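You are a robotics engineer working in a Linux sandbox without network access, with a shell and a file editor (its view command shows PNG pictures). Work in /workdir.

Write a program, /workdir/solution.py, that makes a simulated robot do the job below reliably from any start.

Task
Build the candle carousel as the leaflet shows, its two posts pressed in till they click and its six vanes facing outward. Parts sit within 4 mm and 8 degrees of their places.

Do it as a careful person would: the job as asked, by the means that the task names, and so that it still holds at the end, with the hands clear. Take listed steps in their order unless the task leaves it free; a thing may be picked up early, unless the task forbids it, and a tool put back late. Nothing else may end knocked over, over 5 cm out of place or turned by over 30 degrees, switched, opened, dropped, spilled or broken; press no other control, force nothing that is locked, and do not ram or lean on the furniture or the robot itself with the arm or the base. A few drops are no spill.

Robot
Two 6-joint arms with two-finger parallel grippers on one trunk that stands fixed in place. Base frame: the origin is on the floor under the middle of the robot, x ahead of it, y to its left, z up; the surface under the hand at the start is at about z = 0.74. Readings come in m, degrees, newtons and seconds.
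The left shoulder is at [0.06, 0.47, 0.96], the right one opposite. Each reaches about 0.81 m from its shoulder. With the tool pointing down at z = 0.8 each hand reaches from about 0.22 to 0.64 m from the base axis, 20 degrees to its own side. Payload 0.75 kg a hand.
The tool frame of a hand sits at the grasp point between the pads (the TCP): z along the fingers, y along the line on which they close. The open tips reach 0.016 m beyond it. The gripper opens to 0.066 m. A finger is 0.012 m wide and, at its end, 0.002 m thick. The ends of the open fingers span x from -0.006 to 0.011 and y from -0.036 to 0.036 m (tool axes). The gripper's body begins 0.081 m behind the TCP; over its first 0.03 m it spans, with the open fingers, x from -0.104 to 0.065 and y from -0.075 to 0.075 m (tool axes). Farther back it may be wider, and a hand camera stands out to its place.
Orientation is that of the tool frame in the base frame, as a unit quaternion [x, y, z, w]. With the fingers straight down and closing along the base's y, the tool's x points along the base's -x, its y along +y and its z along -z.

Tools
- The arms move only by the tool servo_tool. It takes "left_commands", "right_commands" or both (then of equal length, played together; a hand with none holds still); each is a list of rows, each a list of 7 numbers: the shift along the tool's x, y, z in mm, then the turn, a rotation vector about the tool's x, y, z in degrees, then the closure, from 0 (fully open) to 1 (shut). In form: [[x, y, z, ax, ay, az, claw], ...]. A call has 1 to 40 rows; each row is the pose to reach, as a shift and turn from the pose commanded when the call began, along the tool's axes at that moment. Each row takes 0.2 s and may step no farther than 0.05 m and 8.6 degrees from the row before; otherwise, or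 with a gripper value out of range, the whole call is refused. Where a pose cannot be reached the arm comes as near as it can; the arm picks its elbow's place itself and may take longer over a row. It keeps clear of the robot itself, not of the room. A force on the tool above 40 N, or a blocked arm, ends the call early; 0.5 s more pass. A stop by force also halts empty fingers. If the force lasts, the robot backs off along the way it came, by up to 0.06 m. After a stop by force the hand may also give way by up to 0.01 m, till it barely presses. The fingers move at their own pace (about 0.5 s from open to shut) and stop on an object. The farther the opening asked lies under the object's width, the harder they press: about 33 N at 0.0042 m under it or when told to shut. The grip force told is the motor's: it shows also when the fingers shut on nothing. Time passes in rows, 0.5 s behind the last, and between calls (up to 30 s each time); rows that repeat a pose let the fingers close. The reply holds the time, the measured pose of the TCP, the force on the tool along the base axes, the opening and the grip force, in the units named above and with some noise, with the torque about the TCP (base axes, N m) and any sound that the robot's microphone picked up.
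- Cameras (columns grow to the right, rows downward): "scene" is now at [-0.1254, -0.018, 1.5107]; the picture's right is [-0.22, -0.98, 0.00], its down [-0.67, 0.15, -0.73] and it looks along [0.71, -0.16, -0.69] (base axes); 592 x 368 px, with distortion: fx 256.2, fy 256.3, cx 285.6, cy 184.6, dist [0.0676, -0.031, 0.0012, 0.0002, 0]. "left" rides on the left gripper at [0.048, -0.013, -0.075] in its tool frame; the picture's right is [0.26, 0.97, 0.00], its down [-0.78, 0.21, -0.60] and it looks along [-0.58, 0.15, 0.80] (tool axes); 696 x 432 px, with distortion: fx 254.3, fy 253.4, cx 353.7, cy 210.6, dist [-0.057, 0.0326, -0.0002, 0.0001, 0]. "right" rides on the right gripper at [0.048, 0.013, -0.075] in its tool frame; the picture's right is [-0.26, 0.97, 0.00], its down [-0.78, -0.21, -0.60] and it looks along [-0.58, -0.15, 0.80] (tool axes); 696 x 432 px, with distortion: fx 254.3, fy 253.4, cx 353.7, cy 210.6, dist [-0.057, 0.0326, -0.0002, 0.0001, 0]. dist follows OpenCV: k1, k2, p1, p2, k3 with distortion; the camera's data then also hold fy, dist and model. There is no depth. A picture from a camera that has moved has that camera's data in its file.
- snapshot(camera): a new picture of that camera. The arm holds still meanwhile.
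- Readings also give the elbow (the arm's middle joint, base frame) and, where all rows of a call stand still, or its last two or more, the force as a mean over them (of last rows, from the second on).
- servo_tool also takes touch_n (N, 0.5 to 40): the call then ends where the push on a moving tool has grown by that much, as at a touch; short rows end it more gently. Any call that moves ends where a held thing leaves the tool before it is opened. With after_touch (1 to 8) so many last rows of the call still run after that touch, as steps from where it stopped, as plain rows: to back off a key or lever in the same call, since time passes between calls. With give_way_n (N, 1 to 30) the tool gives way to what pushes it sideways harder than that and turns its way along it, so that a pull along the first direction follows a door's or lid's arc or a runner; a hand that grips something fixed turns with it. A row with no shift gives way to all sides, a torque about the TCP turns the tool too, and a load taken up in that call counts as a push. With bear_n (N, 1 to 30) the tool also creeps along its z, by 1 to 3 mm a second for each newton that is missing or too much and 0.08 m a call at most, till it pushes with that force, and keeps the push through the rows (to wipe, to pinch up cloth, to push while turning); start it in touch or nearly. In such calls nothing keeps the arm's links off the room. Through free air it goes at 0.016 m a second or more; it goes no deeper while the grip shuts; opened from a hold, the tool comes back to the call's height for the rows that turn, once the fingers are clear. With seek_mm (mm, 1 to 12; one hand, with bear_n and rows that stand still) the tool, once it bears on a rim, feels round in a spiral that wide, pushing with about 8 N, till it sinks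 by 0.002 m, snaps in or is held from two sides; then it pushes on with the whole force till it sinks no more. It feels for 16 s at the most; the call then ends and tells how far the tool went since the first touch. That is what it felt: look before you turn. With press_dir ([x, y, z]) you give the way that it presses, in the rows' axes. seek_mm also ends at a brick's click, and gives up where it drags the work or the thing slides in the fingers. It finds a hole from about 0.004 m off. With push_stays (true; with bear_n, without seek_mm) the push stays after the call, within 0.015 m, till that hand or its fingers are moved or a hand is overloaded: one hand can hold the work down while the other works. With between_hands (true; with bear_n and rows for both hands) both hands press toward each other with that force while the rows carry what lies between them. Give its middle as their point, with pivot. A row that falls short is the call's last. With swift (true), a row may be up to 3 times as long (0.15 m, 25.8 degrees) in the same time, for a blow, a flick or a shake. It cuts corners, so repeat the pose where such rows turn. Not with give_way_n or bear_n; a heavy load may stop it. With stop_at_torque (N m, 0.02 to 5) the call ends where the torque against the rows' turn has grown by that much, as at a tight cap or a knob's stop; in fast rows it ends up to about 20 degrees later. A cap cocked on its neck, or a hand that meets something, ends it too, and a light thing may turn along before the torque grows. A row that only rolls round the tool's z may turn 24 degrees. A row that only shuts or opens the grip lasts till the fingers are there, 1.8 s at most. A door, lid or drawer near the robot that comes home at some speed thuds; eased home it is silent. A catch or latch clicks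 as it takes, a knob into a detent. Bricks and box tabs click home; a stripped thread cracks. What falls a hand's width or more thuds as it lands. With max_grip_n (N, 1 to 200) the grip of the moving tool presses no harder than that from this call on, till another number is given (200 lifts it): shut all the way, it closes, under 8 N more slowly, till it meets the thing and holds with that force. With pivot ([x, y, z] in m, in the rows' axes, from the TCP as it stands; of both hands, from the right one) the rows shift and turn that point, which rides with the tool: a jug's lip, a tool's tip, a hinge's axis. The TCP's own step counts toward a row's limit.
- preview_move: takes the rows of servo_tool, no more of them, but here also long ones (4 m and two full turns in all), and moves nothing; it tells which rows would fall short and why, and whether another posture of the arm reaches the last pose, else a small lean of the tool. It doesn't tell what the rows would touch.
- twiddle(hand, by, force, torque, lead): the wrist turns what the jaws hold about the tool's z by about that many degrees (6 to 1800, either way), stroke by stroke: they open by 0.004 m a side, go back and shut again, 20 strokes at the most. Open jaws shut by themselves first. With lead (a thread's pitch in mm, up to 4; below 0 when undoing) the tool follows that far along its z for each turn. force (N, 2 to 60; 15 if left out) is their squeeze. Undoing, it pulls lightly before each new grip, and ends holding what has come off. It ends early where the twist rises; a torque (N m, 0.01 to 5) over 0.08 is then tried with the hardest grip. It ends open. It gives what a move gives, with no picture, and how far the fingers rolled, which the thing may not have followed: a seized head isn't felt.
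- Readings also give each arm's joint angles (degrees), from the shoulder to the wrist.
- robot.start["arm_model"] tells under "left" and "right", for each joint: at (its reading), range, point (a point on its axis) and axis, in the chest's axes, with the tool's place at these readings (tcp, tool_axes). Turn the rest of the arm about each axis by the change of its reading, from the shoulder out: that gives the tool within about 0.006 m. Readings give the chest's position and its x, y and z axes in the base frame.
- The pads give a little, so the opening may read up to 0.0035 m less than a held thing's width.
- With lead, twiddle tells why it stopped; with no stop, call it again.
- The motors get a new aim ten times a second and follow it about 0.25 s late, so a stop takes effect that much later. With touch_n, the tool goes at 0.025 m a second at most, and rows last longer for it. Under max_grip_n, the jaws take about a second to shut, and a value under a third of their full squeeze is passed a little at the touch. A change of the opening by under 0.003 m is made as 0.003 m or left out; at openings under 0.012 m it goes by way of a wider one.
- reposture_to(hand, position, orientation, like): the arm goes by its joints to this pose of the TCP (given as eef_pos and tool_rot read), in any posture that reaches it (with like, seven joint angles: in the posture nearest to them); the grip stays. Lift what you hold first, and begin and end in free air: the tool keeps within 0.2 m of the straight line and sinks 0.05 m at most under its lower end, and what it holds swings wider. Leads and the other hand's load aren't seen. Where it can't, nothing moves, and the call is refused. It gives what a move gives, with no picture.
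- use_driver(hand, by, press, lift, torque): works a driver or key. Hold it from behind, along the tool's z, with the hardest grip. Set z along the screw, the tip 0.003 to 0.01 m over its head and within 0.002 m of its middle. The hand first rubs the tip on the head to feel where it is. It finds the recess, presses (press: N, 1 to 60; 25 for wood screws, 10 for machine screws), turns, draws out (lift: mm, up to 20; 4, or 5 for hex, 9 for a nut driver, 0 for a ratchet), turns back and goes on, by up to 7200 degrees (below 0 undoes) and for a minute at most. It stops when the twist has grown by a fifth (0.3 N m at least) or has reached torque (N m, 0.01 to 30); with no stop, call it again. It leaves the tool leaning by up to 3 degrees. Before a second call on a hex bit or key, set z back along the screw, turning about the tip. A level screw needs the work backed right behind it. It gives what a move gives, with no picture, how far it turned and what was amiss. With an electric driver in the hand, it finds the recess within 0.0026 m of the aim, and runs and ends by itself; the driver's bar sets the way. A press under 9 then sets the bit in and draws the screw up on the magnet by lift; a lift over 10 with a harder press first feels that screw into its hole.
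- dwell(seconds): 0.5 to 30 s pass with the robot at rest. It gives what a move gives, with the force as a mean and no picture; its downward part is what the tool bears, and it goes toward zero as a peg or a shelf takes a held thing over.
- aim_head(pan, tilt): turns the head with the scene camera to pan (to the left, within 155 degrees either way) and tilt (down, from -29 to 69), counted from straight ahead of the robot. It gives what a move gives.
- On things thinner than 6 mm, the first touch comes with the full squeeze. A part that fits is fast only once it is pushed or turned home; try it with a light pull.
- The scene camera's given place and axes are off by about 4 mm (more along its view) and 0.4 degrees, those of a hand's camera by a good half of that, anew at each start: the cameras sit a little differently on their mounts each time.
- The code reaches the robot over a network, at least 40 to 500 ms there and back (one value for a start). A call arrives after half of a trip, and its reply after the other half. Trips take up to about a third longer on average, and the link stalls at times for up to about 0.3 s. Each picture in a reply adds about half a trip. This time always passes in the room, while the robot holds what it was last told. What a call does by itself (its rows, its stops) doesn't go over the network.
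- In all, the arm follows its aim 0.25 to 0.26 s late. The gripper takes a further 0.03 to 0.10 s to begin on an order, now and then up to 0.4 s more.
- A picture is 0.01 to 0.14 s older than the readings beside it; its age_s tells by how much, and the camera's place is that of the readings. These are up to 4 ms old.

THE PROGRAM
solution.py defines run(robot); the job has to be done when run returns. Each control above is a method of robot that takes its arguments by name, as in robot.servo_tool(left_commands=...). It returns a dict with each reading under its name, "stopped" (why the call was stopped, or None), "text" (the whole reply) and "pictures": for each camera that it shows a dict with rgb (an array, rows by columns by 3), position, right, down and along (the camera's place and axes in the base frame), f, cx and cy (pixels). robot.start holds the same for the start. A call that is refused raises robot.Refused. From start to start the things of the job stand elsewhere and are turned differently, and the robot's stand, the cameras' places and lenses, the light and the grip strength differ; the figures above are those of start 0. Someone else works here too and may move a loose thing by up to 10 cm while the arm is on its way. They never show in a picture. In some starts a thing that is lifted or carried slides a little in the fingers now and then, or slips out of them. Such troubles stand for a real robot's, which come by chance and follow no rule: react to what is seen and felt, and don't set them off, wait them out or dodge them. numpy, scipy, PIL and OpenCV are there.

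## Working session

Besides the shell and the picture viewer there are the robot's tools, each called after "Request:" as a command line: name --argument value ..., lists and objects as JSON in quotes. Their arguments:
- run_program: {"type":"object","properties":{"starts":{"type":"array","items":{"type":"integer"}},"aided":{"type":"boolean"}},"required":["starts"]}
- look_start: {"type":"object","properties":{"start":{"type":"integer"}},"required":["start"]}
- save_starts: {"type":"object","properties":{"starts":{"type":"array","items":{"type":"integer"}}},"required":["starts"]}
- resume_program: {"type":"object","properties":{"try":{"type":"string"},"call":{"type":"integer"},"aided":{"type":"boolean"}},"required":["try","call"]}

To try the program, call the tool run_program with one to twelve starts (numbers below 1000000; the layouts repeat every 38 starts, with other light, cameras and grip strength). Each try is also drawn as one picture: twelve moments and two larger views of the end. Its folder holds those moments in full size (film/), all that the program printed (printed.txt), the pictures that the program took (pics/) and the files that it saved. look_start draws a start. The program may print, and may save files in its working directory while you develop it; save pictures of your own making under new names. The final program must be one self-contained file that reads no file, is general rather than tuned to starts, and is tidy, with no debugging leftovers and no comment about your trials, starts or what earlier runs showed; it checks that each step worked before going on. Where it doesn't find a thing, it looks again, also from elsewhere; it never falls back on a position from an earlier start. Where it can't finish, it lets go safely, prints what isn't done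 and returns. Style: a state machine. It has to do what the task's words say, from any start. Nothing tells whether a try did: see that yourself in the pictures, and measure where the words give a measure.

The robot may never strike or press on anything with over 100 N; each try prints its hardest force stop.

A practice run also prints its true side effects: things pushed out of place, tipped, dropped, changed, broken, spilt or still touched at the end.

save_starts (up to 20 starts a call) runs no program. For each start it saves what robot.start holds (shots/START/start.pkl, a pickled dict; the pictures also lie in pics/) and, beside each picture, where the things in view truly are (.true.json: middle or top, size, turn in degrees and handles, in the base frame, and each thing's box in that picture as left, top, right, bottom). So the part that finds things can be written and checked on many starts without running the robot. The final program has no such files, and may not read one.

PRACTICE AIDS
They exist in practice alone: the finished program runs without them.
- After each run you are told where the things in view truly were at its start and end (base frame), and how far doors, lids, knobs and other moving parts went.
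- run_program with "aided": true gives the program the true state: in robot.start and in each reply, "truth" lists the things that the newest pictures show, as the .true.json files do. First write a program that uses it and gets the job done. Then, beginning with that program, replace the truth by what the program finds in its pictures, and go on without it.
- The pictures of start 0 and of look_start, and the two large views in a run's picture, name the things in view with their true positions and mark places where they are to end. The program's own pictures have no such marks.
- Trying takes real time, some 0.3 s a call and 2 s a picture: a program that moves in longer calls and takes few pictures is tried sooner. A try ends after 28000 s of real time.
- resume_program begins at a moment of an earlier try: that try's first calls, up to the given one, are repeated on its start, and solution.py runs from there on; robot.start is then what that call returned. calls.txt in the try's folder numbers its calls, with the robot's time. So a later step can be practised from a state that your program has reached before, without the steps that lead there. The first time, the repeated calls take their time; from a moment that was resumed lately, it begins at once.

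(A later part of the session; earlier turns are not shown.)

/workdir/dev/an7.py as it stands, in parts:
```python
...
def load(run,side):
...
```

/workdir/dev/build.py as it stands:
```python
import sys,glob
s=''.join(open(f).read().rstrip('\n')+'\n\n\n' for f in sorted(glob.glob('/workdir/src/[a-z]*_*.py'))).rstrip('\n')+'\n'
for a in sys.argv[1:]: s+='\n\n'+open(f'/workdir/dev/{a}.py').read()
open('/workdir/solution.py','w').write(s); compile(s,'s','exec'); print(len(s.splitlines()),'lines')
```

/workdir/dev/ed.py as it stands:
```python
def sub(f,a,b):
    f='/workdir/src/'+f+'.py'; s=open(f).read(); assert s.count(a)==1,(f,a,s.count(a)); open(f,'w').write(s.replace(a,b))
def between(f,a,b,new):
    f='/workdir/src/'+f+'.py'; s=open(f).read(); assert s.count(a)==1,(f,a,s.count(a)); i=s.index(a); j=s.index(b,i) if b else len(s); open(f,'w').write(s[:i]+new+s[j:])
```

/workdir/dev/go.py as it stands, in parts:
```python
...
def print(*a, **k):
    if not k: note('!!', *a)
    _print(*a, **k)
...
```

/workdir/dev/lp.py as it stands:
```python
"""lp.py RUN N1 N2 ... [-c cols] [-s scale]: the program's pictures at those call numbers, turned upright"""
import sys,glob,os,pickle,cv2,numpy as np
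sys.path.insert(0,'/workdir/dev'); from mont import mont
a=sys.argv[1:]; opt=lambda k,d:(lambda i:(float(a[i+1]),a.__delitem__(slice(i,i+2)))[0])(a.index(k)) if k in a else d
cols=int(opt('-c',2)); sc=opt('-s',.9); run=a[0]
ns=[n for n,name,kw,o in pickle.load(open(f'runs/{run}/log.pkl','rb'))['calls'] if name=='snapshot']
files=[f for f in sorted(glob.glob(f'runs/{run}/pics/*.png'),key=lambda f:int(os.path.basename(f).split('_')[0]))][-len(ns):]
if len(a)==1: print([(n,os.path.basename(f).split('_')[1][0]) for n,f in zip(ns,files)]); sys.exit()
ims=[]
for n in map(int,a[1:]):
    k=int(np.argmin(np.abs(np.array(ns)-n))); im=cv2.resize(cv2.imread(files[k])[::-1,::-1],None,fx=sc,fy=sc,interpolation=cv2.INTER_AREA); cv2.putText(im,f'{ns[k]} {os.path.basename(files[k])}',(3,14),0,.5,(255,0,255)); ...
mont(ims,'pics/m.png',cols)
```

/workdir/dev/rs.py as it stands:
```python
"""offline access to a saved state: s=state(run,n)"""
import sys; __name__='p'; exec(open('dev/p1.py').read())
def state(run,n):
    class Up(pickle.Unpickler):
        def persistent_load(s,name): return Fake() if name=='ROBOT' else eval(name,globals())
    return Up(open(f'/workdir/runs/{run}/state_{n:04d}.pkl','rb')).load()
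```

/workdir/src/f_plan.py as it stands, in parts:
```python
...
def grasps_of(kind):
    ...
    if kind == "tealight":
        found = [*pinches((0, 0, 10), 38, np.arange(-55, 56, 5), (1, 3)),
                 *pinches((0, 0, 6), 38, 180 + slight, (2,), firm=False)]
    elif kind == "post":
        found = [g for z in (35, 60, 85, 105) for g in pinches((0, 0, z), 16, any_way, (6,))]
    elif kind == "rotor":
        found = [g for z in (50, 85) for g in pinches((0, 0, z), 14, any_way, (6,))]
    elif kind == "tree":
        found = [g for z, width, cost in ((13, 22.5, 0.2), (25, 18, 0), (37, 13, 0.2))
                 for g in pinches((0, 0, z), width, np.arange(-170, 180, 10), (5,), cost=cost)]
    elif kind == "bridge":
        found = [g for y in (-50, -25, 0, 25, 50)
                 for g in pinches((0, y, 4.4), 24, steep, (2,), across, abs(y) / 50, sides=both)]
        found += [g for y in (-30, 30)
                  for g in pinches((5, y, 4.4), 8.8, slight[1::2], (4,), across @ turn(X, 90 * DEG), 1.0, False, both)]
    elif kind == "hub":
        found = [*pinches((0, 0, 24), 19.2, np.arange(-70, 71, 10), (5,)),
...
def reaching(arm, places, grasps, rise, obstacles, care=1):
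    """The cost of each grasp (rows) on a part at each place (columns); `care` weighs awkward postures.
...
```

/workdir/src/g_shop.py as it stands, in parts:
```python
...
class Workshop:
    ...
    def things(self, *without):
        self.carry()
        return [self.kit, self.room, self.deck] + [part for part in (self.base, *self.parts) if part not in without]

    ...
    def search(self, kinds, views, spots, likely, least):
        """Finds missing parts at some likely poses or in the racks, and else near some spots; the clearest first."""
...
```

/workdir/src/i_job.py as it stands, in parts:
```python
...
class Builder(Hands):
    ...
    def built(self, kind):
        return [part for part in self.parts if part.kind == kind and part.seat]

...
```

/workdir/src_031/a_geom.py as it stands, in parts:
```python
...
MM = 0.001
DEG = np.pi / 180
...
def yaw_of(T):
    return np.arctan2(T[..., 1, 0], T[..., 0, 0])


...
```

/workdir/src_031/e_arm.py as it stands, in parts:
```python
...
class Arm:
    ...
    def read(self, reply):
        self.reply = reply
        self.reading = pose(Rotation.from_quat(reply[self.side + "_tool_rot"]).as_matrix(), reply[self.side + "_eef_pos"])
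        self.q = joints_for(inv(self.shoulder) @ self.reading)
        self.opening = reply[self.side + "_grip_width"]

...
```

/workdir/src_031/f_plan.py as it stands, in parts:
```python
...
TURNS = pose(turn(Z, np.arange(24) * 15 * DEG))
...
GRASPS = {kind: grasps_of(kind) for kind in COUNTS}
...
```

```bash
cd /workdir; export OMP_NUM_THREADS=1; cat > /tmp/t1.py <<'EOF'
exec(open('dev/rs.py').read())
s=state('031_start47',768)
for p in s.parts: print(p.kind,(p.T[:3,3]/MM).round(),(p.T[:3,2]).round(2),round(yaw_of(p.T)/DEG),p.seat and p.seat.number) if p.kind not in('vane',) else 0
print(s.deck.T[:3,3])
rot=s.built('rotor')[0]
for arm in s.arms:
    c=reaching(arm,rot.T@TURNS,GRASPS['rotor'],0*Z,s.things(rot)); print(arm.side,np.isfinite(c).sum(),np.sort(c,None)[:5])
    c=reaching(arm,rot.T@TURNS,GRASPS['rotor'],0*Z,[]); print(arm.side,np.isfinite(c).sum(),np.sort(c,None)[:5])
EOF
python /tmp/t1.py | cut -c1-200; python dev/nv.py 031_start47 480 790 | cut -c1-420 | head -30
```

```text
post [-0. 76.  6.] [-0. -0.  1.] 92 5
post [  5. -68.   6.] [-0. -0.  1.] -87 4
bridge [ 110. -225.   12.] [0.01 0.   1.  ] 0 None
rotor [3. 4. 4.] [-0.02  0.01  1.  ] -177 6
tealight [-55. -38.  13.] [ 0.01 -0.03  1.  ] -28 3
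tealight [ 62. -34.  13.] [0.01 0.01 1.  ] -178 1
tealight [-57.  43.  13.] [-0. -0.  1.] 2 2
tealight [58. 47. 13.] [0.01 0.   1.  ] -58 0
hub [-45. 177.   0.] [0.01 0.   1.  ] 32 None
tree [-27.   3.  23.] [-0.03  0.01  1.  ] 123 7
tree [153. 267.  11.] [-0.65 -0.76 -0.02] -14 None
[-0.49  0.1  -0.75]
left 7 [1.48 1.55 3.46 4.41 4.66]
left 45 [0.93 0.97 1.34 1.45 1.48]
right 69 [0.   0.02 0.04 0.1  0.2 ]
right 173 [0.   0.02 0.04 0.1  0.12]

#492 mend: h0.76 | above [0.6 [0.4 0.2 -0.3 -0.1 0.5 0.1][2 3.5 2.3] p[0.5 -0.5 2.5]^ p[0.1 0.6 -0.6] | above [-0.7 [-0.1 0.2 -0.2 -0.1 0 0][2 3.7 2.2] p[-0.2 0.3 5.6]^ p[0.9 3.5 1.1] | above [1.6 [1.3 0.5 -1.1 -0.2 0.9 0.1][2.1 3.5 2.3] p[0.8 1.4 5.8]^ p[1.2 0.9 3.9]^ p[-0.1 0.8 0.4] | above [0.7 [0.4 0 0 0 0.2 0][2.2 3.6 2.3] p[0.7 -0.7 4.5]^ p[0 0.3 0.9] | above [2 [0.5 -0.1 0.2 0 0.2 0][2.1 3.8 2.4] p[0.7 -1.3 4.
!! build_in: a post does not find its way in
#566 mend: h0.78 | above [1.3 [-1.3 -1.6 2 0.8 -1.2 -0.4][2.3 4.4 2.1] p[5.8 1.4 9]^ p[-0.2 0.7 5]^ p[0.3 -0.4 -3.4] push[0.8 -0.2 2][-0.6 -0.5 0.5] | rests[5.6 -67.8 6.8] m 0.7 230  b[2.2 3.9 2.4] | seat[0.4 0.2 1.5 -0.2 0 -89.5]
#600 click:
press right 0 [0 0 -1] | [609] servo_tool: heard: snap
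#614 fetch: |fetch rotor left 4.9 [-5.1 290.2 0.1][-4.5 2.6 82][0.4 0.8 -0.5] closed 13mm h0.73 | above [1.9 [0.1 -0.3 0.1 0.4 0.1 0.1][2.5 4.5 2.2] p[0.7 -1.6 8.2]^ p[2.1 3.9 0.3]^ p[-0.4 0.2 -6.1] push[0 -0.3 0.8][0.7 0.6 0.4] | rests[2.2 4.2 3.7] m 0.8 290  b[2.4 4.4 2.1] | seat[-0.2 0.3 0.6 -0.1 -0.1 90.3]
#656 fetch: |fetch tree left 1.7 [100.3 165.1 9.1][3.1 -0.8 33.2][0.6 -0.1 -0.8] closed 0
!! fetch: a tree escaped the fingers
#669 mend:
#671 seek: | admit tree 0.7 [111.9 164.8 19.5] [1 -0.2 -0.1] | found [111.9 164.8 19.5] [1 -0.2 -0.1] [101.2 164.8 8.5]
#690 fetch: |fetch tree left 2.3 [100.4 215.2 9.3][3.2 0 33.2][0.7 0 -0.8] closed 14mm | [700] servo_tool: stopped in row 4 (left hand): the held thing left the tool; the commanded pose is now the measured one
!! fetch: the left arm was stopped: stopped in row 4 (left hand): the held thing left the tool; the commanded pose is now the measured one
#700 mend:
!! mend: a tree slipped from the fingers
#702 mend:
#704 seek: | admit tree 0.6 [152.5 266.5 10.6] [-0.7 -0.8 0] | found [152.5 266.5 10.6] [-0.7 -0.8 0] [101.1 213 24.8]
#713 fetch: |fetch tree left 5.7 [111.9 164.8 19.5][3.3 -1.9 28.2][0.5 -0.5 -0.8] closed 18mm h0.73 h0.78 closed 12mm h0.79 | above [1.6 [-0.5 0.2 0.1 -0.1 -0.9 0][2.4 4.3 2][-0.1 -0.1 -178.1] p[0.7 1.9 6]^ p[-0.6 2.1 5.8]^ p[-0.3 -0.8 -5.6] | rests[-26.9 2.6 22.9] m 0.8 175  b[2.3 4.1 2.1] | seat[0.1 -0.1 0.5 -0.1 0.2 -60.5]
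#768 fetch: |fetch tree left inf [152.5 266.5 10.6][0.9 0 17.9][-0.6 -0.8 -0.2]
#768 make_way:
!! make_way: no hand reaches a tree
#768 mend:
#771 fetch: |fetch tree left inf [152.5 266.5 10.6][0.9 0 17.9][-0.6 -0.8 -0.2]
#771 make_way:
!! make_way: no hand reaches a tree
#771 mend:
#774 fetch: |fetch tree left inf [152.5 266.5 10.6][0.9 0 17.9][-0.6 -0.8 -0.2]
#774 make_way:
!! make_way: no hand reaches a tree
#774 mend:
```

```bash
cd /workdir; cat > dev/gs.py <<'EOF'
"""gs.py KIND: grasps and what came of them, over all runs"""
import glob,re,sys
for f in sorted(glob.glob('/workdir/runs/0[23]*/notes.txt')):
    cur=None; out=[]
    for l in open(f):
        if l.startswith(('fetch','aside')):
            if cur: out.append(cur)
            g=re.findall(r'\[([^\]]*)\]',l); cur=None
            if l.split()[1]==sys.argv[1] and 'inf' not in l:
                p=[float(x) for x in g[1].split()]; d=[float(x) for x in g[2].split()]; cur='z%.0f/%.1f'%(p[2],d[2])
        elif cur and l.startswith('  closed'): cur+=' c%.0f'%(1000*float(l.split()[1]))
        elif cur and l.startswith('!!') and re.search('escaped|held thing|missed',l): cur+=' '+re.search('escaped|held thing|missed',l)[0].upper()
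    if cur: out.append(cur)
    if out: print(f.split('/')[3],' | '.join(out))
EOF
python dev/gs.py tree | cut -c1-200 | tail -50
```

```text
023_start3 z7/33.2 | z23/32.1 c12
024_start3 z25/32.3 c12
027_start31 z11/34.5 c11 HELD THING
029_start38 z33/-0.9 c13 | z33/-0.9 c12 | z33/-0.9 c13 | z33/-0.9 c12 c13
029_start40 z32/-0.9 c13 | z32/-0.9 c12 c22 c12 c22 c12 c21 c12 c22 c12 c22 c15 | z32/-0.9 c13 | z32/-0.9 c12 | z21/-0.9 c17 c13
029_start41 z33/-0.8 c13 | z33/-0.8 c13 | z34/-0.5 c15 c22 c15 | z13/-0.0 c22 c12 | z33/-0.8 c13 | z33/-0.8 c15 c13
029_start55 z33/-0.9 c12 c22 c16 c22 c22 c15 | z33/-0.9 c13 | z33/-0.9 c12 | z21/-0.9 c17 c13
029_start57 z32/-0.9 c12 | z32/-0.9 c13 | z32/-0.9 c13 | z32/-0.9 c12 c13
029_start69 z32/-0.9 c13 | z32/-0.9 c12 | z32/-0.9 c13 | z32/-0.9 c12 | z32/-0.9 c12 c13
029_start84 z33/-0.9 c12 | z33/-0.9 c13 | z33/-0.9 c12 c13
029_start90 z32/-0.9 c13 | z32/-0.9 c12 c22 c17 | z32/-0.9 c13 | z32/-0.9 c12 c13
031_start102 z34/-0.6 c13 | z34/-0.5 c12 | z33/-0.8 c12 c13
031_start107 z32/-0.9 c13 | z32/-0.9 c12 | z32/-0.9 c13 | z32/-0.9 c12 c13
031_start47 z33/-0.8 c0 ESCAPED | z33/-0.8 c14 HELD THING | z28/0.6 c18 c12
031_start50 z32/-0.9 c13 | z32/-0.9 c12 | z32/-0.9 c13 | z32/-0.9 c12 c13
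031_start67 z32/-0.9 c13 | z32/-0.9 c13 | z32/-0.9 c13 | z32/-0.9 c12 c13
031_start76 z33/-0.9 c13 | z33/-0.9 c12 | z21/-0.9 c13 | z33/-0.9 c12 c13
031_start78 z32/-0.9 c13 | z32/-0.9 c12 | z32/-0.9 c13 | z32/-0.9 c12 c13
031_start81 z21/-0.8 c17 | z32/-0.9 c13 | z33/-0.9 c14 c13
031_start93 z33/-0.9 c13 | z33/-0.9 c12 | z33/-0.9 c13 | z33/-0.9 c12 c13
031_start95 z32/-0.9 c12 | z32/-0.9 c12 | z21/-0.9 c12 | z33/-0.9 c12 c13
```

```bash
cd /workdir; python dev/nv.py 031_start47 656 704 -v | cut -c1-200 | head -30; python dev/lp.py 031_start47 | tr ')' '\n' | grep -E "\((65[6-9]|66[0-9]|69[0-9]|70[0-3])," | tr '\n' ' '; python - <<'EOF'
import pickle
L=pickle.load(open('/workdir/runs/031_start47/log.pkl','rb'))['calls']
for n,name,kw,o in L:
    if n in (665,666,667,698,699,700): print(n,name,{k:(len(v) if isinstance(v,list) else v) for k,v in kw.items()},o.get('left_grip_width'),o.get('left_grasp_force'),o.get('left_contact_force'))
EOF
```

```text
#656 fetch:
fetch tree left 1.7 [100.3 165.1 9.1] [3.1 -0.8 33.2] [0.6 -0.2 -0.8] [0.6 -0.1 -0.8]
 sees tree [0.57 -0.20 -0.34 0.28 -0.64 0.01] 0.83 91
 at 12 [0.6 -0.5 -1.4]
 sees tree [0.40 -0.11 -0.26 -0.10 0.08 0] 0.79 77
 at 0 [-1 -1.4 -1.7]
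 closed 0 [-0.5 -0.3 2.2 0.1 20mm 0.1]
!! fetch: a tree escaped the fingers
#669 mend:
#671 seek:
 admit tree 0.7 [111.9 164.8 19.5] [1 -0.2 -0.1]
 found [111.9 164.8 19.5] [1 -0.2 -0.1] [101.2 164.8 8.5]
#690 fetch:
fetch tree left 2.3 [100.4 215.2 9.3] [3.2 0 33.2] [0.6 0 -0.8] [0.7 0 -0.8]
 sees tree [-0.02 -0.18 -0.27 0.07 0.06 0] 0.78 90
 at 12 [-0.8 -0.1 -0.2]
 sees tree [0.29 -0.03 -0.32 -0.14 -0.09 0] 0.74 91
 at 0 [0.6 -1.8 -0.5]
 closed 14mm [0.1 -1.5 1.4 -0.1 -0.3 0.2]
 [700] servo_tool: stopped in row 4 (left hand): the held thing left the tool; the commanded pose is now the measured one
!! fetch: the left arm was stopped: stopped in row 4 (left hand): the held thing left the tool; the commanded pose is now the measured one
#700 mend:
!! mend: a tree slipped from the fingers
#702 mend:
#704 seek:
, (656, 'r' , (660, 'l' , (665, 'l' , (690, 'r' , (694, 'l' , (698, 'l' 665 snapshot {'camera': 'left'} None None None
666 servo_tool {'left_commands': 2, 'max_grip_n': 200} 0.0 18.9 [2.7, -2.0, -0.8]
667 servo_tool {'left_commands': 2} 0.0 18.9 [1.2, -2.1, -0.2]
698 snapshot {'camera': 'left'} None None None
699 servo_tool {'left_commands': 2, 'max_grip_n': 200} 0.014 28.0 [2.7, -3.2, 0.5]
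700 servo_tool {'left_commands': 6} 0.0 16.6 [1.0, -0.4, 0.3]
```

```bash
cd /workdir; python dev/lp.py 031_start47 665 698 -s 1.0
```

```text
(no output)
```

View /workdir/pics/m.png

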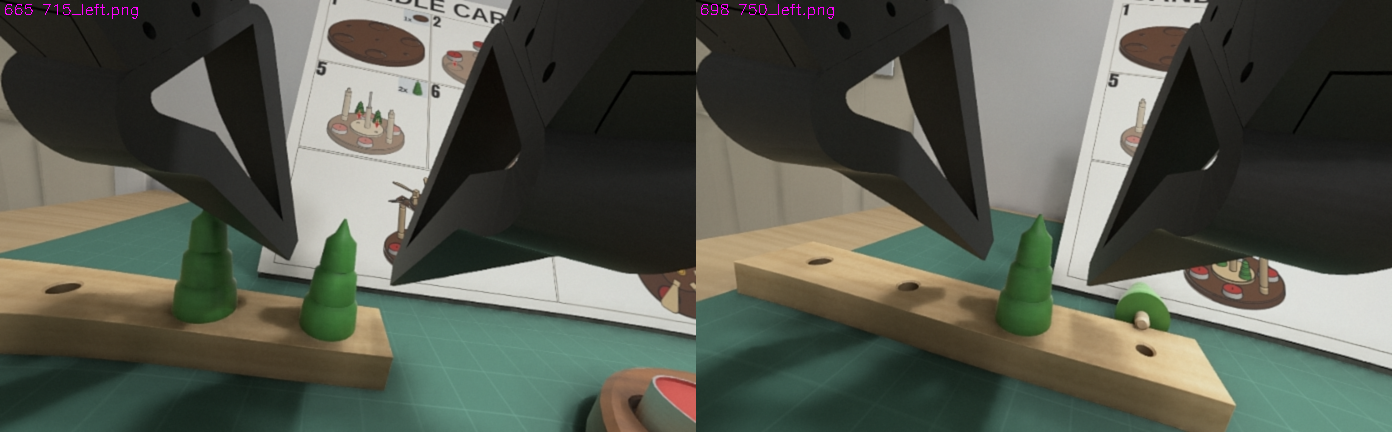

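```bash
cd /workdir; export OMP_NUM_THREADS=1; cat > /tmp/e7.py <<'EOF'
exec(open('/workdir/dev/ed.py').read())
sub('f_plan','((13, 22.5, 0.2), (25, 18, 0), (37, 13, 0.2))','((15.5, 22.5, 0.2), (28.5, 18, 0), (41, 13, 0.3))')
EOF
python /tmp/e7.py; grep -h "^revolve" runs/031*/notes.txt | awk '{print $2,$3,$4,$5,$6,$7}' | sort | grep -E "push|^hub" | cut -c1-80 | tr '\n' ';'; echo; python dev/cov.py tree 40 | tail -3;  python dev/cov.py bridge 30 | tail -3
```

```text
hub -13.140 1 right hub 0.645;hub -26.619 1 left hub 0.575;hub -30.000 1 left hub 1.449;hub -30.000 1 left hub 1.672;hub -60.000 1 left hub 1.914;hub -60.000 1 right hub 1.296;hub -60.000 1 right hub 3.366;hub -9.347 1 left hub 0.592;hub -90.000 1 left hub 4.238;hub 24.238 1 left hub 1.303;hub 26.463 1 left hub 0.885;hub 30.000 1 right hub 0.884;rotor -6.039 1 right push 2.550;rotor -7.302 1 left push 2.577;rotor 13.098 1 right push 4.219;rotor 16.705 1 left push 2.783;rotor 16.945 1 left push 2.624;rotor 22.239 1 left push 2.377;rotor 22.292 1 left push 2.744;rotor 29.960 1 right push 2.512;rotor 35.000 1 right push 2.710;
none [121.  92.] by -0.108 [-0.8  0.5 -0.3] [ 0.2 -0.1 -1. ]
tree {'square': 36, 'askew': 3, 'none': 1}
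bridge {'square': 29, 'askew': 1}
```

```bash
cd /workdir; grep -l "a post does not find" runs/031*/notes.txt; python dev/nv.py 031_start47 380 600 | cut -c1-1700 | tail -9
```

```text
runs/031_start47/notes.txt
runs/031_start81/notes.txt

#389 fetch: |fetch post left 4.1 [-149.2 39.8 7][0 -5.9 34][0 -0.2 -1] closed 15mm h0.76 h0.80 closed 15mm h0.71 | above [-2.4 [0.2 -0.5 0.1 0.2 0 -0.1][1.8 3.6 2] p[-1 -1.2 3.5]^ p[-1.9 1.3 3.6]^ p[2.3 1.6 1.1] | above [-2.5 [3.9 0.2 -1.7 -0.1 2.3 0][1.9 3.5 2] p[1.2 -0.7 5.8]^ p[-3 -0.8 3.3]^ p[4.8 -0.8 1.1] | above [4.8 [1.4 -0.2 -0.5 0 0.9 0][2 3.6 2.1] p[0.9 0.1 6]^ p[0 0.1 -0.5] | above [4.3 [-0.2 0.4 0.2 -0.1 -0.1 0.1][2 3.6 2.1] p[0.6 -0.7 4]^ p[-0.1 6.4 1] | above [-2.6 [3 -0.1 -1.6 0 1.8 0][2 3.7 2.1] p[-1 1.3 6.4]^ p[-1.5 -0.2 4.7]^ p[0.6 1.1 -0.7] | above [0.8 [0.7 0 -0.3 0 0.5 0][1.9 3.6 2] p[1.8 -2.2 4.8]^ p[0.5 -2 4.2]^ p[1.9 0.6 -0.2] | above [-0.8 [1.2 0.5 -0.7 -0.2 0.6 0.1][1.9 3.5 2] p[0.3 -0.5 4.9]^ p[1.5 1.5 -0.5]
!! build_in: a post does not find its way in
#492 mend: h0.76 | above [0.6 [0.4 0.2 -0.3 -0.1 0.5 0.1][2 3.5 2.3] p[0.5 -0.5 2.5]^ p[0.1 0.6 -0.6] | above [-0.7 [-0.1 0.2 -0.2 -0.1 0 0][2 3.7 2.2] p[-0.2 0.3 5.6]^ p[0.9 3.5 1.1] | above [1.6 [1.3 0.5 -1.1 -0.2 0.9 0.1][2.1 3.5 2.3] p[0.8 1.4 5.8]^ p[1.2 0.9 3.9]^ p[-0.1 0.8 0.4] | above [0.7 [0.4 0 0 0 0.2 0][2.2 3.6 2.3] p[0.7 -0.7 4.5]^ p[0 0.3 0.9] | above [2 [0.5 -0.1 0.2 0 0.2 0][2.1 3.8 2.4] p[0.7 -1.3 4.6]^ p[-0.3 -0.2 4.8]^ p[2.3 2.6 1.1] | above [4.2 [1.4 0.4 -1.1 -0.1 0.7 0.1][2.3 3.8 2.4] p[0.8 0.8 4.4]^ p[2.1 1.9 1.3] | above [3.3 [0.6 0.1 -0.5 -0.1 0.6 0][2.1 3.7 2.4] p[-1.4 -0.7 4.4]^ p[-1.7 -1.5 5.9]^ p[0.8 1.5 0.4]
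!! build_in: a post does not find its way in
#566 mend: h0.78 | above [1.3 [-1.3 -1.6 2 0.8 -1.2 -0.4][2.3 4.4 2.1] p[5.8 1.4 9]^ p[-0.2 0.7 5]^ p[0.3 -0.4 -3.4] push[0.8 -0.2 2][-0.6 -0.5 0.5] | rests[5.6 -67.8 6.8] m 0.7 230  b[2.2 3.9 2.4] | seat[0.4 0.2 1.5 -0.2 0 -89.5]
#600 click:
```

```bash
cd /workdir; export OMP_NUM_THREADS=1; cat > dev/cfg.py <<'EOF'
FROM = None
def PREP(shop): pass
def STOP(shop): return shop.setbacks > 9
EOF
ls runs/031_start76/state_* | head -4; python dev/dry.py 031_start76 $(ls runs/031_start76/state_* | sed -n 3p | sed 's/.*state_0*//;s/.pkl//') 2>&1 | cut -c1-160 | head -40; python dev/build.py spy go cfg; python -m pyflakes solution.py 2>/dev/null | head; cp -r src src_032
```

```text
runs/031_start76/state_0000.pkl
runs/031_start76/state_0004.pkl
runs/031_start76/state_0063.pkl
runs/031_start76/state_0078.pkl

tealight r 0.3 [0 0 9] [-0.  0. -1.] d0.0/inf 
tealight r 0.4 [0 0 9] [ 0.   0.1 -1. ] d0.0/inf 
tealight l 2.2 [1 0 9] [ 0.1  0.5 -0.8] d0.2/inf 
tealight l 40.0 [0 0 7] [-0.  0. -1.] dinf/inf laid [-155.   59.    7.] [-0.  0.  1.] 
tealight r 0.8 [0 0 9] [ 0.1  0.2 -1. ] d0.2/inf 
post l 0.1 [ 1 -1 54] [ 0.2 -0.2 -0.9] d0.0/inf press 0.4 
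post l 4.1 [  4   4 102] [ 0.6  0.6 -0.5] d3.1/4.2 press 0.0 
rotor l 2.9 [ 2  3 80] [ 0.   0.6 -0.8] d0.4/inf 
tree l 4.0 [ 2 -1 37] [ 0.4 -0.3 -0.9] rev 59*1 r rotor 0.3 
tree l 0.4 [ 2 -1 37] [ 0.4 -0.3 -0.9] d0.0/inf 
tree l 6.1 [ 2 -1 37] [ 0.4 -0.2 -0.9] rev -150*1 r rotor 3.8 
tree l 0.9 [ 2 -1 37] [ 0.4 -0.2 -0.9] d0.2/inf align: the fingers missed a rotor
rev -89*1 r rotor 1.9 align: the fingers missed a rotor
rev -89*1 r rotor 4.7 align: the fingers missed a rotor
rev -89*1 r rotor 7.5 
bridge r 1.7 [0 1 2] [ 0.   0.3 -1. ] d1.1/inf 
hub r 1.9 [ 3  1 20] [ 0.5  0.5 -0.8] d1.0/inf 
vane l 0.8 [ 0 -2 29] [ 0.4 -0.2 -0.9] d0.0/inf 
vane r 1.2 [ 0  0 30] [-0.   0.3 -0.9] d0.1/inf 
vane r 4.4 [49  2 27] [ 0.1  0.5 -0.9] dinf/3.6 d0.4/inf 
vane r 5.7 [0 3 8] [-0.2 -0.  -1. ] dinf/4.6 d1.3/inf 
vane r 8.5 [51  2 27] [ 0.3 -0.6 -0.8] dinf/7.3 dinf/3.5 d0.3/inf 
missing vane
calls [544] cpu 100
2666 lines
```

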